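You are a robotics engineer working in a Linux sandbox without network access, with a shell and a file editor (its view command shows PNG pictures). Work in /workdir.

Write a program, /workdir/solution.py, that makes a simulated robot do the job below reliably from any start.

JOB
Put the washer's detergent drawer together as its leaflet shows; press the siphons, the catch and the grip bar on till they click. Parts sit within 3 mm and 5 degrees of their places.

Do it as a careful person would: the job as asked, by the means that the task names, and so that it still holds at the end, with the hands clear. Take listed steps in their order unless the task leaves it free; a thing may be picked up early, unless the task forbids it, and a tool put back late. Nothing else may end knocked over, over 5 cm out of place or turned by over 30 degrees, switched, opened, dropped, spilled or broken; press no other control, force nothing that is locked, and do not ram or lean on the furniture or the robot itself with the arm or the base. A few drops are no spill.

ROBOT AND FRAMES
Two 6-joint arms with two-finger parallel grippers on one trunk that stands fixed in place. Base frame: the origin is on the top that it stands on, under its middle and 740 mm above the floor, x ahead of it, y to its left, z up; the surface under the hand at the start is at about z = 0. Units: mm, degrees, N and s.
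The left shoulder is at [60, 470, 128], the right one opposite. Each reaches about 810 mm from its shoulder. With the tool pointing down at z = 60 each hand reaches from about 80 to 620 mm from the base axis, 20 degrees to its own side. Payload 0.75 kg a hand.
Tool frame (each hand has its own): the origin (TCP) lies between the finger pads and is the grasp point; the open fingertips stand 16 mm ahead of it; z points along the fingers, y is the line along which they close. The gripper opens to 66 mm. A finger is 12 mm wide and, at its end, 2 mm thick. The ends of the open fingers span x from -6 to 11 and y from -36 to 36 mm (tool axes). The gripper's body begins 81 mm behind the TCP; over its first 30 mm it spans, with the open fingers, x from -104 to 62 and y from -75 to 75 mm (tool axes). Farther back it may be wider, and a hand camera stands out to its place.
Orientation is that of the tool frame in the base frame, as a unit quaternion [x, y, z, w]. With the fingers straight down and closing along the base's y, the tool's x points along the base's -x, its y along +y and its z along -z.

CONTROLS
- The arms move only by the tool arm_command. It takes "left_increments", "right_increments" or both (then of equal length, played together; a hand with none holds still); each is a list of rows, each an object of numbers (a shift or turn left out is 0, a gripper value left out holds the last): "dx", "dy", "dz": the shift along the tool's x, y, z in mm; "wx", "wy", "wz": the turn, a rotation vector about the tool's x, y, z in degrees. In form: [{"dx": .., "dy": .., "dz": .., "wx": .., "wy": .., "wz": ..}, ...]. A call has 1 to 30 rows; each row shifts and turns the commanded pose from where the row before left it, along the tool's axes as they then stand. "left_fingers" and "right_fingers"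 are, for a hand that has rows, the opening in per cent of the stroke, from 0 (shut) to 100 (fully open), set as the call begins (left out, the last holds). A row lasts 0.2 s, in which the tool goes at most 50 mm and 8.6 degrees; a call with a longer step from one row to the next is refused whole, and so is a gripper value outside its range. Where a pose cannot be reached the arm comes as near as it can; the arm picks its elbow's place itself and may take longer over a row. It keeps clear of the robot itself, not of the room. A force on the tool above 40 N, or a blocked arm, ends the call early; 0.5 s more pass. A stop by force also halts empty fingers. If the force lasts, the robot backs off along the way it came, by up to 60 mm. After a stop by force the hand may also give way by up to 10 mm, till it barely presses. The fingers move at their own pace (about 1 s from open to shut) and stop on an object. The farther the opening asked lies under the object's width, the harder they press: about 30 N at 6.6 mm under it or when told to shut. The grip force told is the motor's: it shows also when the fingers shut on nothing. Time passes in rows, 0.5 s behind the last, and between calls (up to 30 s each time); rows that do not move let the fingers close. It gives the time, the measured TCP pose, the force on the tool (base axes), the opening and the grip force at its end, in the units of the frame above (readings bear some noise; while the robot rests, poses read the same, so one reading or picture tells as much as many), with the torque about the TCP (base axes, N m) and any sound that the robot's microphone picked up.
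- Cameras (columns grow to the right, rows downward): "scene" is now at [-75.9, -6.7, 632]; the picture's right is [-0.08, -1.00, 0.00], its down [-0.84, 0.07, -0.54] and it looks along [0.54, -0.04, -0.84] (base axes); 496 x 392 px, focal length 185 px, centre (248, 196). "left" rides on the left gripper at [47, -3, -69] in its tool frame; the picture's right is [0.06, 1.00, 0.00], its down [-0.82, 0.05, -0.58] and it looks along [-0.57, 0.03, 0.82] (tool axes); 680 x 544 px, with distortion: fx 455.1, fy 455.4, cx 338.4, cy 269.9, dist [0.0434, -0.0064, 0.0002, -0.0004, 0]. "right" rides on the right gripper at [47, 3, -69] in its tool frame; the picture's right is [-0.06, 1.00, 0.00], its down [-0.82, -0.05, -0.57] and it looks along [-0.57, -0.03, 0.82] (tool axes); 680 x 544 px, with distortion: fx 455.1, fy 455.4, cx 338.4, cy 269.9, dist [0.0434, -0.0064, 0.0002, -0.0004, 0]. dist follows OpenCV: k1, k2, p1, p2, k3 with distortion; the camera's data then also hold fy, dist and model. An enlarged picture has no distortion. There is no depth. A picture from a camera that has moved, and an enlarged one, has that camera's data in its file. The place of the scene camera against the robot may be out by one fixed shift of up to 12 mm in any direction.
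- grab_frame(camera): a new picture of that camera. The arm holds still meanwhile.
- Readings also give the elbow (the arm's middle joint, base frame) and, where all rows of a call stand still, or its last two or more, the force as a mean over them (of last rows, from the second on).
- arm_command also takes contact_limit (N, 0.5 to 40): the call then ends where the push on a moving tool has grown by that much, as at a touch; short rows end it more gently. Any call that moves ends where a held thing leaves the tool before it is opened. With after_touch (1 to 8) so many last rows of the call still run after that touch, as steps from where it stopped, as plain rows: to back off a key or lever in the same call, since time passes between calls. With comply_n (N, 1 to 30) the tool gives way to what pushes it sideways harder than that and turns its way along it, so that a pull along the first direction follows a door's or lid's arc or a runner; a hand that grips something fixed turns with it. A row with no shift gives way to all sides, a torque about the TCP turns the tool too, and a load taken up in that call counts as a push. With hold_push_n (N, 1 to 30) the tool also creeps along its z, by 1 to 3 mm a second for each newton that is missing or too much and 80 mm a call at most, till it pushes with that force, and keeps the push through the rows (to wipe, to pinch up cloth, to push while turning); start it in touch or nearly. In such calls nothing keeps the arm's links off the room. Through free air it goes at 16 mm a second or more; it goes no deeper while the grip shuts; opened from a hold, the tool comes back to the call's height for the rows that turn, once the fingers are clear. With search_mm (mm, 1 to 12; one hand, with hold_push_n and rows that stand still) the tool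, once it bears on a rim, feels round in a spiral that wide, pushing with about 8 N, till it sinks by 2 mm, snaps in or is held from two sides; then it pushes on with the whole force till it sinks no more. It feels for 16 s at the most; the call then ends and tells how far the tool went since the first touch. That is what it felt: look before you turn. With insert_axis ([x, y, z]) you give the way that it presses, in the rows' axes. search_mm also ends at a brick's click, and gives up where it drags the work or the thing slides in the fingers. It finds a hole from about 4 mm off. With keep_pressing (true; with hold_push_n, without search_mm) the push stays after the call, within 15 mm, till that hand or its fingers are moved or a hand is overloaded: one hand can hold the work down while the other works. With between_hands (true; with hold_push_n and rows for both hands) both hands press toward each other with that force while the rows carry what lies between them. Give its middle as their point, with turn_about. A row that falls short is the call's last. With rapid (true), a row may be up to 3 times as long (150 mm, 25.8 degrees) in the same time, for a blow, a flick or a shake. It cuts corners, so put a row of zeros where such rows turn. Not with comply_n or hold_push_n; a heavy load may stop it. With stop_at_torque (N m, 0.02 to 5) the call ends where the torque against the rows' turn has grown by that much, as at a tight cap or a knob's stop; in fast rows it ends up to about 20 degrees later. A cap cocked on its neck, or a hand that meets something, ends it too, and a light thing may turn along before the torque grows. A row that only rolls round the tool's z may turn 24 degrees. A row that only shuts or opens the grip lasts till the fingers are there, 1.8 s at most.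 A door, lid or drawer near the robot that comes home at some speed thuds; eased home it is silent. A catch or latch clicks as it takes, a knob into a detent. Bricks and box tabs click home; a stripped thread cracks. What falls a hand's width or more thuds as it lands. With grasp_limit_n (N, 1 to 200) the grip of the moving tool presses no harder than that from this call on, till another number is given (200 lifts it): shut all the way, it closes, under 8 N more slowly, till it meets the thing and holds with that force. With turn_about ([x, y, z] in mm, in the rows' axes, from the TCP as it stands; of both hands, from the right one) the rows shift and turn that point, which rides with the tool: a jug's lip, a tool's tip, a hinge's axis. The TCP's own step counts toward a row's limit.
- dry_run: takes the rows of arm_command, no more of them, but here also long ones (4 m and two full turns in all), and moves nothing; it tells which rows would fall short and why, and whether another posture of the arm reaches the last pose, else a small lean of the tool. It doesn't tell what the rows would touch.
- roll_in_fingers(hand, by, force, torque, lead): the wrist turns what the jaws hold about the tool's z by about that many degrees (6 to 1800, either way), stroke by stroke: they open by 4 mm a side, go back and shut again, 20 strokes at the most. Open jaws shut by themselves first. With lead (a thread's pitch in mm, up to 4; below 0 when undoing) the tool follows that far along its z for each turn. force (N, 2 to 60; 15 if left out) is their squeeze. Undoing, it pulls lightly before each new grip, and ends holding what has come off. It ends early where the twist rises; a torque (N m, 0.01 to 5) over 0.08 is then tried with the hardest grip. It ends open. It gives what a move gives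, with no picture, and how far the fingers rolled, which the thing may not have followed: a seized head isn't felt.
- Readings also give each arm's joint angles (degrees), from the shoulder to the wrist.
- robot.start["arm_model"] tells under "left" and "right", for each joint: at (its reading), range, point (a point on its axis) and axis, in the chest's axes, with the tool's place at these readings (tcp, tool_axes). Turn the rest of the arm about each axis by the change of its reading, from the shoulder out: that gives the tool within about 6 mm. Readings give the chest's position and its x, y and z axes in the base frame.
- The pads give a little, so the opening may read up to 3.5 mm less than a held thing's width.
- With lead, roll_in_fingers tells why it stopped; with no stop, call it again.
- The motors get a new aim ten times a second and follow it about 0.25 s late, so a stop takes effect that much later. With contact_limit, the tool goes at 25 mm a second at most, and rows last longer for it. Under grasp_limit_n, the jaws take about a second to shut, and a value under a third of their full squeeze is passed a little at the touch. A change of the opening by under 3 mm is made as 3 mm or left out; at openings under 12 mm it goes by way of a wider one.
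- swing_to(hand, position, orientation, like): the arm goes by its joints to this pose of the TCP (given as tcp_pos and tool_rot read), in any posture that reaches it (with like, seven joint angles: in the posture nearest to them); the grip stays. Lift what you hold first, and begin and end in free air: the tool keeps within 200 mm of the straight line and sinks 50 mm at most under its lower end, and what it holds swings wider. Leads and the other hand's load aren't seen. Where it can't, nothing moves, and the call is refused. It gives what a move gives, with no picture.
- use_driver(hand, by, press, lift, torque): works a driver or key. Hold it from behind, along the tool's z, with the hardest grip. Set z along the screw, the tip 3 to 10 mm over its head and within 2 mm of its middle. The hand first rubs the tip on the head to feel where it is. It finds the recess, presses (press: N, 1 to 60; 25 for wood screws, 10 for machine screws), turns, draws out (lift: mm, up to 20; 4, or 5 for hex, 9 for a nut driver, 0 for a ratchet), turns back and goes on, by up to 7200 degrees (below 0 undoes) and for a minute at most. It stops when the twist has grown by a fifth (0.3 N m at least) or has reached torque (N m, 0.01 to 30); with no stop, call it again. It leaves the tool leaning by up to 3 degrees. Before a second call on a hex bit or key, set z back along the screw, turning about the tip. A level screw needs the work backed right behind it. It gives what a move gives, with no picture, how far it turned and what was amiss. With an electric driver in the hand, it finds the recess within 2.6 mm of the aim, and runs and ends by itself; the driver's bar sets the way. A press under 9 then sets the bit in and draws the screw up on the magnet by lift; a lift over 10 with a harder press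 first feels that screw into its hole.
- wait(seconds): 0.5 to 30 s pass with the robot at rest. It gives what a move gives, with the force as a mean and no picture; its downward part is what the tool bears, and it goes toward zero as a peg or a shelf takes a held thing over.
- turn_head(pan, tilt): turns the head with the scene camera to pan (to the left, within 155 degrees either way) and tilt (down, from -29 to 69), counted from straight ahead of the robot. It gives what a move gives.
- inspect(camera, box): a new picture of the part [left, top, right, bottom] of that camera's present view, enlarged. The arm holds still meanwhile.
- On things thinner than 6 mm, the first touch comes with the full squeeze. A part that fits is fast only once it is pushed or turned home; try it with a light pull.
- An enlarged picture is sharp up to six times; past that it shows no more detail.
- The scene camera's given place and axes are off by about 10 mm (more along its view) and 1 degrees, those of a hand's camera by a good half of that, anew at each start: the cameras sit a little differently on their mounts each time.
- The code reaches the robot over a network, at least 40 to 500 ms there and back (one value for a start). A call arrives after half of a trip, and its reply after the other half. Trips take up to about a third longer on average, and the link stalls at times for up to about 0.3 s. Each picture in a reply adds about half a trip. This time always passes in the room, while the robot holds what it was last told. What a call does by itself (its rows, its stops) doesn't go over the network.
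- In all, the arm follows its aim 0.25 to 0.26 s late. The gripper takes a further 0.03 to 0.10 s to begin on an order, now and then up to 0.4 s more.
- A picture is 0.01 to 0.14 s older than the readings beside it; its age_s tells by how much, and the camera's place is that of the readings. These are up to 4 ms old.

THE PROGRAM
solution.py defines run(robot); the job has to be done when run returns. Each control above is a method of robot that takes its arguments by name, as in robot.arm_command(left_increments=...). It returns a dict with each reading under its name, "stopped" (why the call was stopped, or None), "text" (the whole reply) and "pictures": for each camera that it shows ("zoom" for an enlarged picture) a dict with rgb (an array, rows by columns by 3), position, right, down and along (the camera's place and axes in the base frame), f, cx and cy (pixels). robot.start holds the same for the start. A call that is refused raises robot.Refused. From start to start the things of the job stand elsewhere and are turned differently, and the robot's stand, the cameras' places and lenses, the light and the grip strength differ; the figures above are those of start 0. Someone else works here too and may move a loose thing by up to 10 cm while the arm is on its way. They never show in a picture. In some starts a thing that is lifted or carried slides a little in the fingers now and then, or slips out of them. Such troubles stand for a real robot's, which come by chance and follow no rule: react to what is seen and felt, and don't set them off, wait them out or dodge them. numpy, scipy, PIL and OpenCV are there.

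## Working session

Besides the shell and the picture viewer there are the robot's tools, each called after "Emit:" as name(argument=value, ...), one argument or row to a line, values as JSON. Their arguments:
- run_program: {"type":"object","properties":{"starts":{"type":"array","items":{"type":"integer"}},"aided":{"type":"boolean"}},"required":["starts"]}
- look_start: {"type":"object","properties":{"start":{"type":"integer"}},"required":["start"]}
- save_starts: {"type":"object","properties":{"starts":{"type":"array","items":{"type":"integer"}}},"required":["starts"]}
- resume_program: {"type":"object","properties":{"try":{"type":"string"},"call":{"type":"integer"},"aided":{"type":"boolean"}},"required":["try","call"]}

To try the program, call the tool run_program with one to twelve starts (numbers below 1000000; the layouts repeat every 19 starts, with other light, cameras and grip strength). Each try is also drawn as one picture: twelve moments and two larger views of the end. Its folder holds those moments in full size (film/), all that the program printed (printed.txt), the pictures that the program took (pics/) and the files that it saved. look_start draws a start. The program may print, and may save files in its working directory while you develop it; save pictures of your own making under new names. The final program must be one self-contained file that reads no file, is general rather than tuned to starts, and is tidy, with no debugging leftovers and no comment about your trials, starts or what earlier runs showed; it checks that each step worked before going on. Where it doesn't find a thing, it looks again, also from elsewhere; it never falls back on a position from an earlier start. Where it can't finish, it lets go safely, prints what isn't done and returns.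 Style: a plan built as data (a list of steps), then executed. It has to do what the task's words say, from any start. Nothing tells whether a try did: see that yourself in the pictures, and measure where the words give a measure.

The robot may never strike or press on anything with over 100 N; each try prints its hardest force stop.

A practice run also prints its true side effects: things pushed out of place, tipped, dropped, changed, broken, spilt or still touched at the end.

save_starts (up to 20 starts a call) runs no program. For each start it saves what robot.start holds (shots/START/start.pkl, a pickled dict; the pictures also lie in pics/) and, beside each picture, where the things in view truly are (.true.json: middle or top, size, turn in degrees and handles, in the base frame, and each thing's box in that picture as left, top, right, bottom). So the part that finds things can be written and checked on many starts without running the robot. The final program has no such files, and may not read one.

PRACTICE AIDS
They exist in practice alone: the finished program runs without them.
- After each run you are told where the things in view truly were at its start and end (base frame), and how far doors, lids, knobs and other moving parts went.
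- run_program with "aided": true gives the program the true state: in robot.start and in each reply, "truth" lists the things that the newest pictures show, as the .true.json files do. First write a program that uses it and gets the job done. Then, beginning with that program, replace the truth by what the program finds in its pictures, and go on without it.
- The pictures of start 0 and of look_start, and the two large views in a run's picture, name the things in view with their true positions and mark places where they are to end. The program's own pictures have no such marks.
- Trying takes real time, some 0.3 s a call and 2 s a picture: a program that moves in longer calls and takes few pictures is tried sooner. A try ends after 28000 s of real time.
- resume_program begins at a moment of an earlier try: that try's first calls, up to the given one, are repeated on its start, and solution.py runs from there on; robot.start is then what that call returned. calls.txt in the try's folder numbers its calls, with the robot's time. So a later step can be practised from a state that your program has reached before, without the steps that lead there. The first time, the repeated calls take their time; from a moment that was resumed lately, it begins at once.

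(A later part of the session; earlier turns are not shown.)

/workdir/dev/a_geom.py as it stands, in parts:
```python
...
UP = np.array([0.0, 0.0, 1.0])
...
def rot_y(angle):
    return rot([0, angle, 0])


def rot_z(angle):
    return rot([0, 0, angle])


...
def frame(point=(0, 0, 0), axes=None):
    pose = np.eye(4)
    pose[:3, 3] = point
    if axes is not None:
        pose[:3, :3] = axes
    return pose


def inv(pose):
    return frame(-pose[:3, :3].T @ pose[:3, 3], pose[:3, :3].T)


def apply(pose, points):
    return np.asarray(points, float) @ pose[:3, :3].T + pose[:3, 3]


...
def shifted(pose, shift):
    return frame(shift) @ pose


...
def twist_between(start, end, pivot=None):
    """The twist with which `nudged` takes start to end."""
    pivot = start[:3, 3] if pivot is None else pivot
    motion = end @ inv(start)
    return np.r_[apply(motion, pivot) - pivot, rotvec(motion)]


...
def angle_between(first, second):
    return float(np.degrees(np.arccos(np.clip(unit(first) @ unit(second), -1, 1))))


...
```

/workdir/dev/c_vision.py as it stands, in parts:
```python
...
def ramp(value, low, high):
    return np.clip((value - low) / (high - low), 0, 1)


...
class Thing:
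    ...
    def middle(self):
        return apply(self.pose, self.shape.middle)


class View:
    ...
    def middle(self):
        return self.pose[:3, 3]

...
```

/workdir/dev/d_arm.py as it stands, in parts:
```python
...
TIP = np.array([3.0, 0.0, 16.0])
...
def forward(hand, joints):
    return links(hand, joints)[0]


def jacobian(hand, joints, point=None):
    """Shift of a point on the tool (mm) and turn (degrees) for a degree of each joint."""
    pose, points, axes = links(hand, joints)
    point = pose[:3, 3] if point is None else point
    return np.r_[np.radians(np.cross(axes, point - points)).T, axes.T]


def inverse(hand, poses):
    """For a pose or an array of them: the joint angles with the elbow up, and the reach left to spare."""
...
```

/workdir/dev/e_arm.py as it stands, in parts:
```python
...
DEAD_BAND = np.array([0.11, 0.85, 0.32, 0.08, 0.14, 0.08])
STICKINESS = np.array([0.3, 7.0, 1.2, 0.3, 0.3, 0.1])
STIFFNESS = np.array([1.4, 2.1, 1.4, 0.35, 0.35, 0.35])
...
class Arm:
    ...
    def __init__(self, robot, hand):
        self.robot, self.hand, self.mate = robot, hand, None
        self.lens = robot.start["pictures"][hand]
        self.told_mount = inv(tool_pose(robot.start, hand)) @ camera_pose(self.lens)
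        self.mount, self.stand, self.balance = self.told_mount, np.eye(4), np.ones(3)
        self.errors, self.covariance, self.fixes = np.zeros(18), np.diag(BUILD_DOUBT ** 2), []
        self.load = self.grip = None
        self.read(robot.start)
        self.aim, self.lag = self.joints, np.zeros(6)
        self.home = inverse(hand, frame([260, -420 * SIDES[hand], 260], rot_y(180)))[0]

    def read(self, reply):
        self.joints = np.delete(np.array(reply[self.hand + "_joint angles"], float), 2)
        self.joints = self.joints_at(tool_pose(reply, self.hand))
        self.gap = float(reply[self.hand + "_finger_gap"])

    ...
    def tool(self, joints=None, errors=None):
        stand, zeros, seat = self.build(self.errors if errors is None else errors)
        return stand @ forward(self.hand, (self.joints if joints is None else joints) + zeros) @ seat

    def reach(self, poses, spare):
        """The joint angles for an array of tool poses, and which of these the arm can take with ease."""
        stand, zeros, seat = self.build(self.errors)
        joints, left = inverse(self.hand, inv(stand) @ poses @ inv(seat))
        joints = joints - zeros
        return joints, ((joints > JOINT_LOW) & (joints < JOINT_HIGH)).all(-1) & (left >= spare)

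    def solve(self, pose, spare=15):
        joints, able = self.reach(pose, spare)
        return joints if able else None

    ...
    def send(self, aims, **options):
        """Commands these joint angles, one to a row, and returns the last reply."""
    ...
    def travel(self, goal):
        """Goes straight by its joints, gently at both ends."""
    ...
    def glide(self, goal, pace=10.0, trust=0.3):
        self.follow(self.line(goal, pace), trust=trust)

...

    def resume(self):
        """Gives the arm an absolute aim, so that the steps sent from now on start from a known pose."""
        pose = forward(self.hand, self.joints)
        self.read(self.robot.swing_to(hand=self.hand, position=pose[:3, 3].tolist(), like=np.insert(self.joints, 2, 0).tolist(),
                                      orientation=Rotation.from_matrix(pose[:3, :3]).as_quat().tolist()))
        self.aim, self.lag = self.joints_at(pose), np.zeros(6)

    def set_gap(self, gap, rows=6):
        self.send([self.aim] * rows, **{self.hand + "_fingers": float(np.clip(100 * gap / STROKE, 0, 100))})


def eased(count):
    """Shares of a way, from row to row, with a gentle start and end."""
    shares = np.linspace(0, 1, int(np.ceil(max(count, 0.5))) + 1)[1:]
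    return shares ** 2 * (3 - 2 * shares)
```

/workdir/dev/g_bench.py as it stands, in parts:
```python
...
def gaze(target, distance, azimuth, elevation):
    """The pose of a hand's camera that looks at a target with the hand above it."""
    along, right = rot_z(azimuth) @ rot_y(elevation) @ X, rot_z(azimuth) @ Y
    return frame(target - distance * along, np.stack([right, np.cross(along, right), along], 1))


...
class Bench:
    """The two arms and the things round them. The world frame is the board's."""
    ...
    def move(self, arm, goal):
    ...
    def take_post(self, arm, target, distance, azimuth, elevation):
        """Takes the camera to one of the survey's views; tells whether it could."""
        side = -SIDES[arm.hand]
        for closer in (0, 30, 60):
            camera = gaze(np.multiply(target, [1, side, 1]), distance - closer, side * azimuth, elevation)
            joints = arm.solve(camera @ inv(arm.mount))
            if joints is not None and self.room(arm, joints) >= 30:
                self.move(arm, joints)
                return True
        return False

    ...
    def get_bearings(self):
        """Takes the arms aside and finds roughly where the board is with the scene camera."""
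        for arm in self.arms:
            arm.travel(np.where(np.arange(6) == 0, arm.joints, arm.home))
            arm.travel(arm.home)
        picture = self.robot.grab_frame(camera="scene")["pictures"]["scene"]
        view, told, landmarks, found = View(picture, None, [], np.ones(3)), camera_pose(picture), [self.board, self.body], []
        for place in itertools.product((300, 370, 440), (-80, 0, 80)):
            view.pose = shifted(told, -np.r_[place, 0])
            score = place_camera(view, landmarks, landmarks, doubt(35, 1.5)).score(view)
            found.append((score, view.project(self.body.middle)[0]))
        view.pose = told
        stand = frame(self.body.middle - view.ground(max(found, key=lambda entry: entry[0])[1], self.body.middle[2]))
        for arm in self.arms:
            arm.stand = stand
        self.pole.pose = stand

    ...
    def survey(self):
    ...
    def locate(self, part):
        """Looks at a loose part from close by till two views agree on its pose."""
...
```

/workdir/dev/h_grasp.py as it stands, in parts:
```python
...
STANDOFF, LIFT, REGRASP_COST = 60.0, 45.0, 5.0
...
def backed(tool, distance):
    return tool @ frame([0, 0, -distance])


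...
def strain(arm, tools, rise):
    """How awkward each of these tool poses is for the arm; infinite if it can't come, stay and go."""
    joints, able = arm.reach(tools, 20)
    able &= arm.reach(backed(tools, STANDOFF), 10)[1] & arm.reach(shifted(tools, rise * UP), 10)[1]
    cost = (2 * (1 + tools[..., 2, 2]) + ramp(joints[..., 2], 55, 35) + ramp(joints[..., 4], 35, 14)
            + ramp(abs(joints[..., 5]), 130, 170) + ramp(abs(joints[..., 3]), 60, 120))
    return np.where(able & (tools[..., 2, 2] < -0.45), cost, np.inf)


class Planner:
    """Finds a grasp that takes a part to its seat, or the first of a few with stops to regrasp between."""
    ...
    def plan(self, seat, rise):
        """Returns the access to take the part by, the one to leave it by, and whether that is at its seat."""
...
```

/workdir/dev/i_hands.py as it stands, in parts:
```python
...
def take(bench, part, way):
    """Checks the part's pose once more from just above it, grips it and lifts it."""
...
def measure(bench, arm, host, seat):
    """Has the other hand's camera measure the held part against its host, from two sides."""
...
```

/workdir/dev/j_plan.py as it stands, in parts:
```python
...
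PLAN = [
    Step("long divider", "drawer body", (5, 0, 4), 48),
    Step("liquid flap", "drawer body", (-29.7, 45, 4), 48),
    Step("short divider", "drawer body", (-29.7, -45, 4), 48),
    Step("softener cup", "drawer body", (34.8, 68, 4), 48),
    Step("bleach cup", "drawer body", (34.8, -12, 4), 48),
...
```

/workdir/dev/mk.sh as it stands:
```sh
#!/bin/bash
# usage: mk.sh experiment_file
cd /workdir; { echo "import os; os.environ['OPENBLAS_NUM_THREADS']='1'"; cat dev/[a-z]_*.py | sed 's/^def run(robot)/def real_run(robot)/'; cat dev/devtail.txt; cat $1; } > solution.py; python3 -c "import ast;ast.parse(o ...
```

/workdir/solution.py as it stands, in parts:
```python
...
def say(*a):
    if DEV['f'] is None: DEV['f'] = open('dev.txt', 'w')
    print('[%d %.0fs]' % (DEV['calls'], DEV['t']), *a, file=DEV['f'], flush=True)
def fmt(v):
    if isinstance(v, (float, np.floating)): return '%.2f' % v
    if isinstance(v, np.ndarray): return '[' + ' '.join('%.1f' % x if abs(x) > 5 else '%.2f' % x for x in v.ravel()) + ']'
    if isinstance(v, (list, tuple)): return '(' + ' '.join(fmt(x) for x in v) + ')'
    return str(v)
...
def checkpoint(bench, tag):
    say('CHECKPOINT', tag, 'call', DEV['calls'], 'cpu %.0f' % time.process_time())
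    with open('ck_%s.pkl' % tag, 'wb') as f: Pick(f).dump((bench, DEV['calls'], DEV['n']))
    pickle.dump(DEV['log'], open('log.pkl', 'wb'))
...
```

```bash
cd /workdir; python3 - <<'E'
import re
p='dev/e_arm.py'; s=open(p).read()
s=s.replace('''STICKINESS = np''','''SAG = np.array([0.0, -1.15, -0.35, 0.0, 0.0, 0.0])
STICKINESS = np''')
s=s.replace("self.aim, self.lag = self.joints, np.zeros(6)\n        self.home","self.aim, self.lag = self.joints, SAG\n        self.home")
a=s.index("    def resume(self):"); b=s.index("    def set_gap")
s=s[:a]+'''    def resume(self):
        """Gives the arm an absolute aim where it stands, so that further steps start from a known pose."""
        self.aim = self.joints + self.lag
        pose = forward(self.hand, self.aim)
        self.read(self.robot.swing_to(
            hand=self.hand, position=pose[:3, 3].tolist(), like=np.insert(self.aim, 2, 0).tolist(),
            orientation=Rotation.from_matrix(pose[:3, :3]).as_quat().tolist()))

'''+s[b:]
open(p,'w').write(s)
p='dev/g_bench.py'; s=open(p).read()
s=s.replace('''        for arm in self.arms:
            arm.travel(np.where''','''        for arm in self.arms:
            arm.resume()
            arm.travel(np.where''')
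s=s.replace('''        for closer in (0, 30, 60):
            camera = gaze(np.multiply(target, [1, side, 1]), distance - closer, side * azimuth, elevation)
''','''        for flatter, closer in itertools.product((0, 8, 16), (0, 30, -30, 60)):
            camera = gaze(np.multiply(target, [1, side, 1]), distance - closer, side * azimuth, elevation - flatter)
''')
open(p,'w').write(s)
p='dev/h_grasp.py'; s=open(p).read()
s=s.replace('''    able &= arm.reach(backed(tools, STANDOFF), 10)[1] & arm.reach(shifted(tools, rise * UP), 10)[1]
    cost = (2 * (1 + tools[..., 2, 2]) + ramp(joints[..., 2], 55, 35) + ramp(joints[..., 4], 35, 14)
''','''    above, able_above = arm.reach(shifted(tools, rise * UP), 10)
    able &= able_above & arm.reach(backed(tools, STANDOFF), 10)[1]
    elbow = 0.5 * (joints[..., 2] + above[..., 2])
    cost = (2 * (1 + tools[..., 2, 2]) + 2.5 * ramp(elbow, 70, 35) + ramp(joints[..., 4], 35, 14)
''')
open(p,'w').write(s)
E
cat > /tmp/x4.txt <<'E'
def dev_run(robot):
    b = Bench(robot)
    for a in b.arms:
        a.resume()
        a.travel(np.where(np.arange(6) == 0, a.joints, a.home)); a.travel(a.home)
    a = b.arms[0]; a.set_gap(0)
    for lean in (0, 35):
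        goal = frame([330, 490, 60], rot_z(0) @ rot_y(-lean) @ rot_y(180))
        a.travel(a.solve(goal, 0)); a.glide(shifted(goal, [0, 0, -35])); a.glide(shifted(goal, [0, 0, -48]), 2, 0)
        q0 = a.joints; aim0 = a.aim; J = jacobian(a.hand, q0, apply(forward(a.hand, q0), TIP))
        K = np.array([1.4, 1.4, 1.4, 0.175, 0.175, 0.175])
        for F in ([0,0,-3],[0,0,-8],[0,0,-14],[0,3,-14],[3,0,-14],[0,-3,-14],[-3,0,-14],[0,0,-20],[0,0,-3]):
            dq = J[:3].T @ np.array(F, float) * 57.3 / 1000 / K
            st = a.aim
            r = a.send([st + s * (aim0 + dq - st) for s in eased(6)] + [aim0 + dq] * 3)
            W = np.r_[r['left_wrist_force'], r['left_moment']]; Jt = jacobian(a.hand, a.joints)
            tau = -(Jt[:3].T @ W[:3] * 57.3 / 1000 + Jt[3:].T @ W[3:])
            say(lean, F, 'tip', apply(a.tool(), TIP), 'F', W, '\n      aim-q-lag', a.aim - a.joints - a.lag, 'tau', tau)
        a.send([aim0] * 3); a.glide(goal)
E
dev/mk.sh /tmp/x4.txt
```

```text
(no output)
```

Emit:
run_program(
  starts=[0,1],
)

```text
start 0: the program ran to its end; ended at 51 s after 22 calls; force stops 8, the hardest at 62 N; side effects: none; picture: runs/020_start0/film.png
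truly, at the start (base frame, mm): long divider middle [251.0, 0.0, 33.0], turned -90.0 degrees; short divider middle [259.0, 310.0, 40.0], turned -90.0 degrees; liquid flap middle [319.0, 310.0, 40.0], turned -90.0 degrees; softener cup middle [343.0, -392.0, 39.0], turned -58.0 degrees; bleach cup middle [400.0, -258.0, 39.0], turned -94.0 degrees; front panel middle [449.0, 239.0, 46.0], turned -90.0 degrees; softener siphon middle [427.0, -345.0, 22.0], turned -104.0 degrees; bleach siphon middle [529.0, -379.0, 22.0], turned 24.0 degrees; release catch middle [233.0, -298.0, 18.0], turned 58.0 degrees; grip bar middle [419.0, 287.0, 17.0], turned -104.0 degrees; drawer body middle [389.0, 3.0, 37.0], turned -90.0 degrees; detergent drawer board middle [379.0, 10.0, 12.0], turned -90.0 degrees; detergent drawer leaflet middle [649.0, 10.0, 133.0], turned -90.0 degrees
truly, at the end (base frame, mm): long divider middle [251.0, 0.0, 33.0], turned -90.0 degrees; short divider middle [259.0, 310.0, 40.0], turned -90.0 degrees; liquid flap middle [319.0, 310.0, 40.0], turned -90.0 degrees; softener cup middle [343.0, -392.0, 39.0], turned -58.0 degrees; bleach cup middle [400.0, -258.0, 39.0], turned -94.0 degrees; front panel middle [449.0, 239.0, 46.0], turned -90.0 degrees; softener siphon middle [427.0, -345.0, 22.0], turned -104.0 degrees; bleach siphon middle [529.0, -379.0, 22.0], turned 24.0 degrees; release catch middle [233.0, -298.0, 18.0], turned 58.0 degrees; grip bar middle [419.0, 287.0, 17.0], turned -104.0 degrees; new impeller middle [239.0, -770.0, 13.0], turned -90.0 degrees
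Traceback (most recent call last):
  File "solution.py", line 1791, in run
    try: dev_run(robot)
         ~~~~~~~^^^^^^^
  File "solution.py", line 1802, in dev_run
    a.travel(a.solve(goal, 0)); a.glide(shifted(goal, [0, 0, -35])); a.glide(shifted(goal, [0, 0, -48]), 2, 0)
                                ~~~~~~~^^^^^^^^^^^^^^^^^^^^^^^^^^^^
  File "solution.py", line 948, in glide
    self.follow(self.line(goal, pace), trust=trust)
                ~~~~~~~~~^^^^^^^^^^^^
  File "solution.py", line 944, in line
    raise Setback(f"the way is out of the {self.hand} arm's reach")
<run_path>.Setback: the way is out of the left arm's reach

start 1: the program ran to its end; ended at 52 s after 22 calls; force stops 7, the hardest at 61 N; side effects: none; picture: runs/020_start1/film.png
truly, at the start (base frame, mm): long divider middle [251.0, 0.0, 33.0], turned -90.0 degrees; short divider middle [259.0, 310.0, 40.0], turned -90.0 degrees; liquid flap middle [319.0, 310.0, 40.0], turned -90.0 degrees; softener cup middle [555.0, -363.0, 38.0], turned -173.0 degrees; bleach cup middle [384.0, -230.0, 39.0], turned -90.0 degrees; front panel middle [411.0, 398.0, 46.0], turned 93.0 degrees; softener siphon middle [437.0, -467.0, 13.0], turned 87.0 degrees; bleach siphon middle [461.0, -405.0, 16.0], turned -38.0 degrees; release catch middle [323.0, -272.0, 18.0], turned 178.0 degrees; grip bar middle [555.0, 291.0, 15.0], turned -104.0 degrees; drawer body middle [389.0, 4.0, 37.0], turned -90.0 degrees; detergent drawer board middle [379.0, 10.0, 12.0], turned -90.0 degrees; detergent drawer leaflet middle [649.0, 10.0, 133.0], turned -90.0 degrees
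truly, at the end (base frame, mm): long divider middle [251.0, 0.0, 33.0], turned -90.0 degrees; short divider middle [259.0, 310.0, 40.0], turned -90.0 degrees; liquid flap middle [319.0, 310.0, 40.0], turned -90.0 degrees; softener cup middle [555.0, -363.0, 38.0], turned -173.0 degrees; bleach cup middle [384.0, -230.0, 39.0], turned -90.0 degrees; front panel middle [411.0, 398.0, 46.0], turned 93.0 degrees; softener siphon middle [437.0, -467.0, 13.0], turned 87.0 degrees; bleach siphon middle [461.0, -405.0, 16.0], turned -38.0 degrees; release catch middle [323.0, -272.0, 18.0], turned 178.0 degrees; grip bar middle [555.0, 291.0, 15.0], turned -104.0 degrees; new impeller middle [239.0, -770.0, 13.0], turned -90.0 degrees
Traceback (most recent call last):
  File "solution.py", line 1791, in run
    try: dev_run(robot)
         ~~~~~~~^^^^^^^
  File "solution.py", line 1802, in dev_run
    a.travel(a.solve(goal, 0)); a.glide(shifted(goal, [0, 0, -35])); a.glide(shifted(goal, [0, 0, -48]), 2, 0)
                                ~~~~~~~^^^^^^^^^^^^^^^^^^^^^^^^^^^^
  File "solution.py", line 948, in glide
    self.follow(self.line(goal, pace), trust=trust)
                ~~~~~~~~~^^^^^^^^^^^^
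  File "solution.py", line 944, in line
    raise Setback(f"the way is out of the {self.hand} arm's reach")
<run_path>.Setback: the way is out of the left arm's reach
```

```bash
cd /workdir; cut -c1-200 runs/020_start0/dev.txt | head -40
```

```text
[11 27s] 0 [0, 0, -3] tip [327.9  489.67  -0.02] F [-2.7  -3.1  39.4   0.01  0.7  -0.04] 
      aim-q-lag [ 0.    2.13  0.95 -0.21 -0.73  0.3 ] tau [-0.83  9.67  6.49 -0.35 -1.24  0.04]
[12 29s] STOPPED stopped in row 4 (left hand): the force on the tool passed its limit at 43 N (the readings are from after the stop); the commanded pose is now the measured one
[12 29s] 0 [0, 0, -8] tip [327.6  490.71   0.38] F [ 0.7   2.4   7.    0.    0.17 -0.01] 
      aim-q-lag [ 0.  0.  0.  0.  0. -0.] tau [0.62 1.83 1.69 0.34 0.02 0.01]
[13 31s] STOPPED stopped in row 6 (left hand): the force on the tool passed its limit at 52 N (the readings are from after the stop); the commanded pose is now the measured one
[13 31s] 0 [0, 0, -14] tip [327.66 490.77   0.37] F [-1.1   0.7   8.7   0.05  0.01 -0.03] 
      aim-q-lag [ 0.  0.  0. -0.  0. -0.] tau [ 0.18  2.24  1.43  0.17 -0.2   0.03]
[14 34s] STOPPED stopped in row 6 (left hand): the force on the tool passed its limit at 46 N (the readings are from after the stop); the commanded pose is now the measured one
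[14 34s] 0 [0, 3, -14] tip [327.46 490.95   0.37] F [ 0.9  -1.7   5.1   0.08 -0.19  0.02] 
      aim-q-lag [ 0.  0.  0.  0.  0. -0.] tau [-0.46  1.66  1.61 -0.21  0.36 -0.02]
[15 35s] STOPPED stopped in row 5 (left hand): the force on the tool passed its limit at 62 N (the readings are from after the stop); the commanded pose is now the measured one
[15 35s] 0 [3, 0, -14] tip [327.22 491.01   0.24] F [-2.2   0.3   1.9  -0.02 -0.15  0.01] 
      aim-q-lag [ 0. -0.  0.  0.  0. -0.] tau [ 0.14  0.42 -0.34  0.03 -0.28 -0.01]
[16 38s] STOPPED stopped in row 6 (left hand): the force on the tool passed its limit at 46 N (the readings are from after the stop); the commanded pose is now the measured one
[16 38s] 0 [0, -3, -14] tip [326.56 490.59   0.25] F [-0.3  -0.2   6.9   0.    0.05 -0.01] 
      aim-q-lag [ 0.  0.  0.  0.  0. -0.] tau [-0.06  1.78  1.3  -0.02 -0.09  0.01]
[17 40s] STOPPED stopped in row 7 (left hand): the force on the tool passed its limit at 42 N (the readings are from after the stop); the commanded pose is now the measured one
[17 40s] 0 [-3, 0, -14] tip [321.8  490.49   0.22] F [ 0.4  -0.4   4.7   0.06 -0.15 -0.07] 
      aim-q-lag [ 0.  0.  0.  0.  0. -0.] tau [-0.18  1.44  1.29  0.02  0.22  0.07]
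[18 42s] STOPPED stopped in row 6 (left hand): the force on the tool passed its limit at 59 N (the readings are from after the stop); the commanded pose is now the measured one
[18 42s] 0 [0, 0, -20] tip [320.31 490.12   0.44] F [-3.7  -0.5   4.    0.05 -0.22 -0.02] 
      aim-q-lag [0. 0. 0. 0. 0. 0.] tau [-0.08  0.86 -0.48  0.01 -0.53  0.02]
[19 44s] STOPPED stopped in row 7 (left hand): the force on the tool passed its limit at 40 N (the readings are from after the stop); the commanded pose is now the measured one
[19 44s] 0 [0, 0, -3] tip [320.31 490.12   0.44] F [-2.8  -0.7   4.3   0.02 -0.17 -0.04] 
      aim-q-lag [ 0.  0.  0.  0.  0. -0.] tau [-0.17  0.99 -0.1  -0.04 -0.41  0.04]
[22 51s] Traceback (most recent call last):
  File "solution.py", line 1791, in run
    try: dev_run(robot)
         ~~~~~~~^^^^^^^
  File "solution.py", line 1802, in dev_run
    a.travel(a.solve(goal, 0)); a.glide(shifted(goal, [0, 0, -35])); a.glide(shifted(goal, [0, 0, -48]), 2, 0)
                                ~~~~~~~^^^^^^^^^^^^^^^^^^^^^^^^^^^^
  File "solution.py", line 948, in glide
    self.follow(self.line(goal, pace), trust=trust)
                ~~~~~~~~~^^^^^^^^^^^^
  File "solution.py", line 944, in line
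    raise Setback(f"the way is out of the {self.hand} arm's reach")
<run_path>.Setback: the way is out of the left arm's reach
```

```bash
cd /workdir; cat > /tmp/x4.txt <<'E'
def dev_run(robot):
    b = Bench(robot)
    for a in b.arms:
        a.resume()
        a.travel(np.where(np.arange(6) == 0, a.joints, a.home)); a.travel(a.home)
    a = b.arms[0]; a.set_gap(0)
    def show(tag, r):
        W = np.r_[r['left_wrist_force'], r['left_moment']]; Jt = jacobian(a.hand, a.joints)
        tau = -(Jt[:3].T @ W[:3] * 57.3 / 1000 + Jt[3:].T @ W[3:])
        say(tag, 'tip', fmt(apply(a.tool(), TIP) - p0), 'F', fmt(W[:3]), 'aim-q', fmt(a.aim - a.joints), 'tau', fmt(tau))
    for lean in (0, 35):
        goal = frame([480 + lean * 2, 500, 60], rot_z(0) @ rot_y(-lean) @ rot_y(180))
        a.travel(a.solve(goal, 0)); a.glide(shifted(goal, [0, 0, -30])); low = shifted(goal, [0, 0, -apply(goal, TIP)[2]]); a.glide(shifted(low, [0, 0, 2]), 2, 0)
        aim0 = forward(a.hand, a.aim); p0 = apply(a.tool(), TIP); say('q', a.joints, p0)
        for d in [(0,0,0),(0,0,-2),(0,0,-4),(0,0,-6),(0,2,-6),(0,4,-6),(0,8,-6),(0,0,-6),(0,-4,-6),(0,0,-6),(3,0,-6),(6,0,-6),(0,0,-6),(0,0,-10),(0,0,-14),(0,0,-18),(0,0,-22),(0,0,-14),(0,0,-6),(0,0,0)]:
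            st = a.aim; to = inverse(a.hand, shifted(aim0, d))[0]
            r = a.send([st + s * (to - st) for s in eased(3)] + [to] * 3); show((lean, d), r)
            if r['stopped']: break
        a.resume(); a.glide(goal)
E
dev/mk.sh /tmp/x4.txt
```

```text
(no output)
```

Emit:
run_program(
  starts=[0],
)

```text
start 0: the program ran to its end; ended at 67 s after 31 calls; force stops 1, the hardest at 48 N; side effects: none; picture: runs/021_start0/film.png
truly, at the start (base frame, mm): long divider middle [251.0, 0.0, 33.0], turned -90.0 degrees; short divider middle [259.0, 310.0, 40.0], turned -90.0 degrees; liquid flap middle [319.0, 310.0, 40.0], turned -90.0 degrees; softener cup middle [343.0, -392.0, 39.0], turned -58.0 degrees; bleach cup middle [400.0, -258.0, 39.0], turned -94.0 degrees; front panel middle [449.0, 239.0, 46.0], turned -90.0 degrees; softener siphon middle [427.0, -345.0, 22.0], turned -104.0 degrees; bleach siphon middle [529.0, -379.0, 22.0], turned 24.0 degrees; release catch middle [233.0, -298.0, 18.0], turned 58.0 degrees; grip bar middle [419.0, 287.0, 17.0], turned -104.0 degrees; drawer body middle [389.0, 3.0, 37.0], turned -90.0 degrees; detergent drawer board middle [379.0, 10.0, 12.0], turned -90.0 degrees; detergent drawer leaflet middle [649.0, 10.0, 133.0], turned -90.0 degrees
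truly, at the end (base frame, mm): long divider middle [251.0, 0.0, 33.0], turned -90.0 degrees; short divider middle [259.0, 310.0, 40.0], turned -90.0 degrees; liquid flap middle [319.0, 310.0, 40.0], turned -90.0 degrees; softener cup middle [343.0, -392.0, 39.0], turned -58.0 degrees; bleach cup middle [400.0, -258.0, 39.0], turned -94.0 degrees; front panel middle [449.0, 239.0, 46.0], turned -90.0 degrees; softener siphon middle [427.0, -345.0, 22.0], turned -104.0 degrees; bleach siphon middle [529.0, -379.0, 22.0], turned 24.0 degrees; release catch middle [233.0, -298.0, 18.0], turned 58.0 degrees; grip bar middle [419.0, 287.0, 17.0], turned -104.0 degrees; new impeller middle [239.0, -770.0, 13.0], turned -90.0 degrees
 dev_run(robot)
         ~~~~~~~^^^^^^^
  File "solution.py", line 1806, in dev_run
    a.travel(a.solve(goal, 0)); a.glide(shifted(goal, [0, 0, -30])); low = shifted(goal, [0, 0, -apply(goal, TIP)[2]]); a.glide(shifted(low, [0, 0, 2]), 2, 0)
                                                                                                                        ~~~~~~~^^^^^^^^^^^^^^^^^^^^^^^^^^^^^^^
  File "solution.py", line 948, in glide
    self.follow(self.line(goal, pace), trust=trust)
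                ~~~~~~~~~^^^^^^^^^^^^
  File "solution.py", line 944, in line
    raise Setback(f"the way is out of the {self.hand} arm's reach")
<run_path>.Setback: the way is out of the left arm's reach
```

```bash
cd /workdir; cut -c1-200 runs/021_start0/dev.txt | head -60
```

```text
[10 25s] q [ -4.12  22.61 100.54   0.12  57.08  -4.3 ] [476.94 499.87   1.81]
[11 27s] (0, (0, 0, 0)) tip [-0.33 0.20 -0.49] F [-1.00 -0.70 3.60] aim-q [-0.04 -0.26 0.13 -0.18 -0.43 0.29] tau [-0.28 1.17 0.29 -0.05 -0.44 0.02]
[12 29s] (0, (0, 0, -2)) tip [0.03 0.60 -1.41] F [1.20 -0.40 4.10] aim-q [0.02 -0.08 0.07 -0.20 -0.33 0.37] tau [-0.20 1.64 1.23 -0.05 0.01 -0.00]
[13 31s] (0, (0, 0, -4)) tip [0.03 0.60 -1.61] F [-0.10 -0.60 12.2] aim-q [0.02 0.11 0.17 -0.20 -0.61 0.37] tau [-0.29 4.72 2.60 -0.04 -0.43 0.04]
[14 33s] (0, (0, 0, -6)) tip [0.03 0.60 -1.71] F [-2.30 -0.50 16.2] aim-q [0.02 0.31 0.27 -0.20 -0.91 0.37] tau [-0.16 6.1 2.75 -0.00 -0.92 0.02]
[15 35s] (0, (0, 2, -6)) tip [0.03 0.57 -1.71] F [-3.90 -2.80 16.3] aim-q [-0.20 0.33 0.23 -0.34 -0.91 0.22] tau [-1.06 6.0 2.19 -0.39 -1.22 -0.00]
[16 37s] (0, (0, 4, -6)) tip [0.06 0.50 -1.61] F [-5.7 -3.20 14.9] aim-q [-0.36 0.41 0.11 -0.62 -0.77 0.22] tau [-1.15 5.3 1.26 -0.46 -1.49 -0.02]
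[17 39s] (0, (0, 8, -6)) tip [0.06 0.48 -1.61] F [-3.40 -6.2 16.1] aim-q [-0.84 0.46 0.03 -0.76 -0.75 -0.08] tau [-2.47 6.0 2.25 -1.05 -1.15 -0.03]
[18 41s] (0, (0, 0, -6)) tip [0.06 0.54 -1.61] F [-2.70 -0.30 16.0] aim-q [0.13 0.37 0.18 -0.49 -0.79 0.64] tau [-0.06 6.0 2.58 -0.08 -0.97 0.02]
[19 43s] (0, (0, -4, -6)) tip [-0.04 0.63 -1.71] F [0.10 0.90 16.9] aim-q [0.51 0.35 0.20 -0.08 -0.76 0.79] tau [0.30 6.6 3.79 0.18 -0.47 0.07]
[20 45s] (0, (0, 0, -6)) tip [-0.04 0.60 -1.71] F [1.30 -0.40 17.7] aim-q [0.02 0.39 0.14 -0.22 -0.74 0.38] tau [-0.23 7.2 4.45 -0.05 -0.19 0.02]
[21 47s] (0, (3, 0, -6)) tip [0.03 0.60 -1.61] F [-16.0 -1.60 13.5] aim-q [0.05 0.78 -0.52 -0.20 -0.60 0.40] tau [-0.18 3.87 -2.52 -0.05 -3.24 -0.00]
[22 49s] (0, (6, 0, -6)) tip [0.04 0.60 -1.69] F [-19.5 -2.60 15.0] aim-q [0.06 1.04 -0.98 -0.17 -0.74 0.39] tau [-0.52 4.12 -3.43 -0.11 -3.96 0.02]
[23 52s] (0, (0, 0, -6)) tip [-0.03 0.60 -1.69] F [0.60 0.10 18.4] aim-q [0.01 0.18 0.48 -0.18 -1.22 0.35] tau [0.00 7.2 4.24 0.05 -0.47 0.02]
[24 54s] (0, (0, 0, -10)) tip [0.06 0.60 -1.81] F [-3.80 -0.40 23.8] aim-q [0.02 0.78 0.36 -0.22 -1.37 0.38] tau [-0.11 8.9 3.91 0.04 -1.41 0.06]
[25 56s] (0, (0, 0, -14)) tip [0.03 0.60 -1.82] F [-8.9 -1.50 31.1] aim-q [0.03 1.35 0.32 -0.24 -1.67 0.40] tau [-0.37 11.3 3.73 -0.09 -2.55 0.01]
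[26 58s] (0, (0, 0, -18)) tip [0.06 0.60 -1.93] F [-10.6 0.10 36.3] aim-q [0.04 1.84 0.40 -0.25 -2.12 0.41] tau [0.37 13.2 4.32 0.15 -2.98 -0.00]
[27 59s] STOPPED stopped in row 3 (left hand): the force on the tool passed its limit at 48 N (the readings are from after the stop); the commanded pose is now the measured one
[27 59s] (0, (0, 0, -22)) tip [0.06 1.37 -1.83] F [-2.50 -0.60 0.80] aim-q [-0.06 -0.90 -0.40 -0.05 0.05 0.05] tau [-0.18 0.21 -0.58 -0.03 -0.35 0.01]
[31 67s] Traceback (most recent call last):
  File "solution.py", line 1791, in run
    try: dev_run(robot)
         ~~~~~~~^^^^^^^
  File "solution.py", line 1806, in dev_run
    a.travel(a.solve(goal, 0)); a.glide(shifted(goal, [0, 0, -30])); low = shifted(goal, [0, 0, -apply(goal, TIP)[2]]); a.glide(shifted(low, [0, 0, 2]), 2, 0)
                                                                                                                        ~~~~~~~^^^^^^^^^^^^^^^^^^^^^^^^^^^^^^^
  File "solution.py", line 948, in glide
    self.follow(self.line(goal, pace), trust=trust)
                ~~~~~~~~~^^^^^^^^^^^^
  File "solution.py", line 944, in line
    raise Setback(f"the way is out of the {self.hand} arm's reach")
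<run_path>.Setback: the way is out of the left arm's reach
```

```bash
cd /workdir; cat > /tmp/x1.txt <<'E'
def dev_run(robot):
    b = Bench(robot); b.survey()
    for a in b.arms: say(a.hand, 'err', a.errors, 'mount', twist_between(a.told_mount, a.mount), 'bal', a.balance, 'lag', a.lag)
    for p in b.parts.values(): say(p.name, None if p.pose is None else (p.middle.round(), round(angle_between(p.pose[:3,2], UP))), round(p.score, 2))
    checkpoint(b, 'survey')
    step = PLAN[0]; part = b.parts[step.part]; host = b.body; seat = frame(step.seat)
    b.locate(part)
    way, leave, final = Planner(b, part).plan(host.pose @ seat, step.entry + 25)
    take(b, part, way); arm = way.arm
    b.move(arm, arm.solve(shifted(leave.pose, (step.entry + 25) * UP) @ inv(arm.grip), 0))
    arm.glide(shifted(leave.pose, (step.entry + 12) * UP) @ inv(arm.grip))
    measure(b, arm, host, seat)
    say('rel', twist_between(host.pose @ seat, part.pose), arm.hand, arm.joints, 'lean', angle_between(arm.tool()[:3, 2], -UP))
    checkpoint(b, 'hover')
E
dev/mk.sh /tmp/x1.txt
```

```text
(no output)
```

Emit:
run_program(
  starts=[0,1,3,7],
)

```text
start 0: the program ran to its end; ended at 174 s after 60 calls; force stops 0; side effects: drawer long is still touched; picture: runs/022_start0/film.png
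truly, at the start (base frame, mm): long divider middle [251.0, 0.0, 33.0], turned -90.0 degrees; short divider middle [259.0, 310.0, 40.0], turned -90.0 degrees; liquid flap middle [319.0, 310.0, 40.0], turned -90.0 degrees; softener cup middle [343.0, -392.0, 39.0], turned -58.0 degrees; bleach cup middle [400.0, -258.0, 39.0], turned -94.0 degrees; front panel middle [449.0, 239.0, 46.0], turned -90.0 degrees; softener siphon middle [427.0, -345.0, 22.0], turned -104.0 degrees; bleach siphon middle [529.0, -379.0, 22.0], turned 24.0 degrees; release catch middle [233.0, -298.0, 18.0], turned 58.0 degrees; grip bar middle [419.0, 287.0, 17.0], turned -104.0 degrees; drawer body middle [389.0, 3.0, 37.0], turned -90.0 degrees; detergent drawer board middle [379.0, 10.0, 12.0], turned -90.0 degrees; detergent drawer leaflet middle [649.0, 10.0, 133.0], turned -90.0 degrees
truly, at the end (base frame, mm): long divider middle [390.0, 0.0, 97.0], turned -90.0 degrees; short divider middle [259.0, 310.0, 40.0], turned -90.0 degrees; liquid flap middle [319.0, 310.0, 40.0], turned -90.0 degrees; softener cup middle [343.0, -392.0, 39.0], turned -58.0 degrees; bleach cup middle [400.0, -258.0, 39.0], turned -94.0 degrees; front panel middle [449.0, 239.0, 46.0], turned -90.0 degrees; softener siphon middle [427.0, -345.0, 22.0], turned -104.0 degrees; bleach siphon middle [529.0, -379.0, 22.0], turned 24.0 degrees; release catch middle [233.0, -298.0, 18.0], turned 58.0 degrees; grip bar middle [419.0, 287.0, 17.0], turned -104.0 degrees; drawer body middle [389.0, 3.0, 37.0], turned -90.0 degrees; detergent drawer board middle [379.0, 10.0, 12.0], turned -90.0 degrees; detergent drawer leaflet middle [649.0, 10.0, 133.0], turned -90.0 degrees

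start 1: the program ran to its end; ended at 170 s after 61 calls; force stops 0; side effects: drawer long is still touched; picture: runs/022_start1/film.png
truly, at the start (base frame, mm): long divider middle [251.0, 0.0, 33.0], turned -90.0 degrees; short divider middle [259.0, 310.0, 40.0], turned -90.0 degrees; liquid flap middle [319.0, 310.0, 40.0], turned -90.0 degrees; softener cup middle [555.0, -363.0, 38.0], turned -173.0 degrees; bleach cup middle [384.0, -230.0, 39.0], turned -90.0 degrees; front panel middle [411.0, 398.0, 46.0], turned 93.0 degrees; softener siphon middle [437.0, -467.0, 13.0], turned 87.0 degrees; bleach siphon middle [461.0, -405.0, 16.0], turned -38.0 degrees; release catch middle [323.0, -272.0, 18.0], turned 178.0 degrees; grip bar middle [555.0, 291.0, 15.0], turned -104.0 degrees; drawer body middle [389.0, 4.0, 37.0], turned -90.0 degrees; detergent drawer board middle [379.0, 10.0, 12.0], turned -90.0 degrees; detergent drawer leaflet middle [649.0, 10.0, 133.0], turned -90.0 degrees
truly, at the end (base frame, mm): long divider middle [390.0, 1.0, 96.0], turned -90.0 degrees; short divider middle [259.0, 310.0, 40.0], turned -90.0 degrees; liquid flap middle [319.0, 310.0, 40.0], turned -90.0 degrees; softener cup middle [555.0, -363.0, 38.0], turned -173.0 degrees; bleach cup middle [384.0, -230.0, 39.0], turned -90.0 degrees; front panel middle [411.0, 398.0, 46.0], turned 93.0 degrees; softener siphon middle [437.0, -467.0, 13.0], turned 87.0 degrees; bleach siphon middle [461.0, -405.0, 16.0], turned -38.0 degrees; release catch middle [323.0, -272.0, 18.0], turned 178.0 degrees; grip bar middle [555.0, 291.0, 15.0], turned -104.0 degrees; drawer body middle [389.0, 4.0, 37.0], turned -90.0 degrees; detergent drawer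 board middle [379.0, 10.0, 12.0], turned -90.0 degrees; detergent drawer leaflet middle [649.0, 10.0, 133.0], turned -90.0 degrees

start 3: the program ran to its end; ended at 175 s after 59 calls; force stops 0; side effects: drawer long is still touched; picture: runs/022_start3/film.png
truly, at the start (base frame, mm): long divider middle [251.0, -50.0, 33.0], turned -90.0 degrees; short divider middle [259.0, 260.0, 40.0], turned -90.0 degrees; liquid flap middle [319.0, 260.0, 40.0], turned -90.0 degrees; softener cup middle [507.0, -341.0, 39.0], turned 90.0 degrees; bleach cup middle [390.0, -324.0, 39.0], turned 177.0 degrees; front panel middle [422.0, 219.0, 46.0], turned 160.0 degrees; softener siphon middle [399.0, -467.0, 16.0], turned -101.0 degrees; bleach siphon middle [353.0, -420.0, 22.0], turned 27.0 degrees; release catch middle [210.0, 36.0, 18.0], turned 35.0 degrees; grip bar middle [389.0, 355.0, 17.0], turned -161.0 degrees; drawer body middle [389.0, -47.0, 37.0], turned -90.0 degrees; detergent drawer board middle [379.0, -40.0, 12.0], turned -90.0 degrees; detergent drawer leaflet middle [649.0, -40.0, 133.0], turned -90.0 degrees
truly, at the end (base frame, mm): long divider middle [391.0, -51.0, 97.0], turned -90.0 degrees; short divider middle [259.0, 260.0, 40.0], turned -90.0 degrees; liquid flap middle [319.0, 260.0, 40.0], turned -90.0 degrees; softener cup middle [507.0, -341.0, 39.0], turned 90.0 degrees; bleach cup middle [390.0, -324.0, 39.0], turned 177.0 degrees; front panel middle [422.0, 219.0, 46.0], turned 159.0 degrees; softener siphon middle [399.0, -467.0, 16.0], turned -101.0 degrees; bleach siphon middle [353.0, -420.0, 22.0], turned 27.0 degrees; release catch middle [210.0, 36.0, 18.0], turned 35.0 degrees; grip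 bar middle [389.0, 355.0, 17.0], turned -161.0 degrees; drawer body middle [389.0, -46.0, 37.0], turned -90.0 degrees; detergent drawer board middle [379.0, -40.0, 12.0], turned -90.0 degrees; detergent drawer leaflet middle [649.0, -40.0, 133.0], turned -90.0 degrees

start 7: the program ran to its end; ended at 170 s after 61 calls; force stops 0; side effects: drawer long is still touched; picture: runs/022_start7/film.png
truly, at the start (base frame, mm): long divider middle [201.0, 0.0, 33.0], turned -90.0 degrees; short divider middle [209.0, 310.0, 40.0], turned -90.0 degrees; liquid flap middle [269.0, 310.0, 40.0], turned -90.0 degrees; softener cup middle [424.0, -230.0, 39.0], turned -90.0 degrees; bleach cup middle [342.0, -271.0, 39.0], turned -163.0 degrees; front panel middle [306.0, 406.0, 46.0], turned 107.0 degrees; softener siphon middle [324.0, -416.0, 16.0], turned -66.0 degrees; bleach siphon middle [457.0, -381.0, 22.0], turned -30.0 degrees; drawer body middle [339.0, 4.0, 37.0], turned -90.0 degrees; detergent drawer board middle [329.0, 10.0, 12.0], turned -90.0 degrees; detergent drawer leaflet middle [602.0, 37.0, 133.0], turned -90.0 degrees
truly, at the end (base frame, mm): long divider middle [340.0, 0.0, 98.0], turned -90.0 degrees; short divider middle [209.0, 310.0, 40.0], turned -90.0 degrees; liquid flap middle [269.0, 310.0, 40.0], turned -90.0 degrees; softener cup middle [424.0, -230.0, 39.0], turned -90.0 degrees; bleach cup middle [342.0, -271.0, 39.0], turned -163.0 degrees; front panel middle [306.0, 406.0, 46.0], turned 107.0 degrees; softener siphon middle [324.0, -416.0, 16.0], turned -66.0 degrees; bleach siphon middle [457.0, -381.0, 22.0], turned -30.0 degrees; grip bar middle [353.0, 331.0, 17.0], turned -61.0 degrees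; drawer body middle [339.0, 4.0, 37.0], turned -90.0 degrees; detergent drawer board middle [329.0, 10.0, 12.0], turned -90.0 degrees; detergent drawer leaflet middle [602.0, 37.0, 133.0], turned -90.0 degrees
```

```bash
cd /workdir; for d in runs/022*; do echo $d; grep -v "_fix\|_scan" $d/dev.txt | cut -c1-200 | tail -16; done
```

```text
runs/022_start0
[41 125s] bleach siphon (array([ 141., -378.,   21.]), 80) 0.79
[41 125s] release catch (array([-156., -298.,   19.]), 90) 0.85
[41 125s] front panel (array([ 57., 239.,  52.]), 1) 0.9
[41 125s] grip bar (array([ 30., 288.,  16.]), 2) 0.84
[41 125s] CHECKPOINT survey call 41 cpu 31
[43 129s] v026_locate score=0.75 moved=[-0.68 -0.27 0.87 0.16 -0.14 -0.01] at=[-138.2 -0.27 33.9] tilt=0.21
[45 137s] v028_locate score=0.74 moved=[0.19 -0.40 -1.03 -0.05 0.09 -0.09] at=[-138.0 -0.67 32.8] tilt=0.12
[47 143s] v030_pregrasp score=0.93 n=193 moved=[0.31 -0.12 -0.04 -0.01 -0.28 0.08]
[52 155s] gripped gap=1.90 width=3 miss=[0.67 -0.83 0.02 0.08 0.29 0.20] after=[0.01 -1.23 0.05 0.09 0.12 0.28]
[53 157s] lifted gap=1.90
[58 168s] sight score=0.75 off=[-0.27 0.53 -0.18 -0.01 0.26 0.10]
[58 168s] v031_track score=0.84 moved=[0.17 0.67 0.44 0.10 -0.18 0.42]
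[60 173s] sight score=0.75 off=[-0.32 0.17 -0.64 -0.15 -0.10 0.07]
[60 173s] v032_track score=0.86 moved=[-0.16 -0.06 0.18 -0.04 0.12 -0.02]
[60 173s] rel [-0.66  0.45 57.98  0.31 -0.04  0.28] left [ 47.39  31.43  70.28  24.23  58.98 -49.75] lean 29.459440733905243
[60 173s] CHECKPOINT hover call 60 cpu 40
runs/022_start1
[41 119s] bleach siphon (array([  74., -406.,   13.]), 110) 0.73
[41 119s] release catch (array([ -66., -270.,   17.]), 86) 0.86
[41 119s] front panel (array([ 22., 397.,  46.]), 0) 0.82
[41 119s] grip bar (array([170., 294.,   8.]), 7) 0.74
[41 119s] CHECKPOINT survey call 41 cpu 25
[43 124s] v026_locate score=0.73 moved=[0.00 -0.50 -0.42 -0.05 -0.29 -0.01] at=[-137.5 -0.50 32.6] tilt=0.29
[45 131s] v028_locate score=0.75 moved=[-0.46 -0.04 0.22 -0.05 0.19 -0.03] at=[-138.0 -0.54 32.8] tilt=0.14
[47 137s] v030_pregrasp score=0.89 n=186 moved=[0.18 0.33 0.09 -0.01 -0.31 -0.02]
[52 148s] gripped gap=1.90 width=3 miss=[0.29 0.74 0.11 0.35 0.02 -0.03] after=[-0.72 0.73 0.20 0.27 -0.07 -0.01]
[53 151s] lifted gap=1.90
[58 162s] sight score=0.81 off=[-0.17 -0.05 -0.65 -0.02 0.23 0.11]
[58 162s] v031_track score=0.83 moved=[-0.55 0.68 -0.05 -0.03 0.66 0.34]
[61 169s] sight score=0.79 off=[-0.47 0.30 -0.94 -0.11 -0.08 0.07]
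[61 169s] v032_track score=0.87 moved=[0.04 0.09 -0.55 0.17 -0.96 -0.02]
[61 169s] rel [-0.6   0.63 56.99  0.47 -0.32  0.52] left [ 46.31  31.16  70.85  26.45  59.14 -49.86] lean 29.656730512794784
[61 169s] CHECKPOINT hover call 61 cpu 33
runs/022_start3
[40 124s] bleach siphon (array([ -36., -369.,   19.]), 80) 0.76
[40 124s] release catch (array([-179.,   86.,   18.]), 90) 0.82
[40 124s] front panel (array([ 33., 269.,  47.]), 1) 0.87
[40 124s] grip bar (array([  0., 405.,  16.]), 3) 0.73
[40 124s] CHECKPOINT survey call 40 cpu 29
[42 129s] v025_locate score=0.70 moved=[0.25 0.72 -0.83 -0.09 -0.05 -0.04] at=[-137.3 0.72 32.2] tilt=0.10
[44 136s] v027_locate score=0.76 moved=[-0.85 0.16 0.53 0.12 -0.01 0.08] at=[-138.2 0.87 32.7] tilt=0.07
[46 143s] v029_pregrasp score=0.89 n=179 moved=[0.34 -0.22 0.03 -0.05 -0.42 0.02]
[50 153s] gripped gap=1.80 width=3 miss=[-0.08 -0.02 0.26 0.06 0.01 -0.11] after=[0.20 0.37 1.01 -0.11 -0.00 -0.16]
[51 156s] lifted gap=1.80
[56 167s] sight score=0.84 off=[-0.82 0.25 -0.95 0.02 0.11 -0.12]
[56 167s] v030_track score=0.79 moved=[1.02 -0.88 0.43 -0.04 0.07 -0.15]
[59 174s] sight score=0.80 off=[-0.32 0.41 -0.93 0.22 -0.01 -0.06]
[59 174s] v031_track score=0.76 moved=[-0.48 0.52 0.51 0.03 -0.50 -0.01]
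[59 174s] rel [ 0.57 -0.75 58.31 -0.08 -0.37  0.  ] right [ 46.46  27.92  73.5   15.08  65.11 -49.04] lean 19.92181835954075
[59 174s] CHECKPOINT hover call 59 cpu 39
runs/022_start7
[41 116s] bleach siphon (array([ 120., -381.,   19.]), 81) 0.8
[41 116s] release catch (array([-173.,   -5.,   19.]), 89) 0.85
[41 116s] front panel (array([-33., 405.,  47.]), 1) 0.85
[41 116s] grip bar (array([ 14., 331.,  17.]), 3) 0.82
[41 116s] CHECKPOINT survey call 41 cpu 28
[43 120s] v026_locate score=0.71 moved=[-0.06 -0.47 -0.16 -0.03 -0.07 0.02] at=[-137.6 -0.47 32.8] tilt=0.08
[45 127s] v028_locate score=0.72 moved=[-0.56 -0.42 -0.18 0.02 0.02 -0.06] at=[-138.2 -0.89 32.7] tilt=0.05
[47 136s] v030_pregrasp score=0.88 n=190 moved=[0.33 0.62 0.63 -0.00 -0.50 0.06]
[52 147s] gripped gap=1.70 width=3 miss=[0.15 -0.63 1.35 0.03 0.14 -0.12] after=[0.58 -0.23 2.82 -0.04 0.37 -0.11]
[53 150s] lifted gap=1.70
[59 166s] sight score=0.85 off=[-0.39 0.21 -0.30 0.04 -0.01 -0.03]
[59 166s] v031_track score=0.78 moved=[0.16 0.01 1.03 0.26 -0.02 -0.14]
[61 170s] sight score=0.72 off=[-0.89 0.32 -0.66 0.10 -0.13 -0.01]
[61 170s] v032_track score=0.82 moved=[-0.25 0.27 0.40 0.01 0.02 0.03]
[61 170s] rel [-1.09 -0.75 59.35 -0.07  0.19 -0.08] right [ 52.4   28.43  72.71  17.7   64.79 -42.54] lean 19.517824960507777
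[61 170s] CHECKPOINT hover call 61 cpu 38
```

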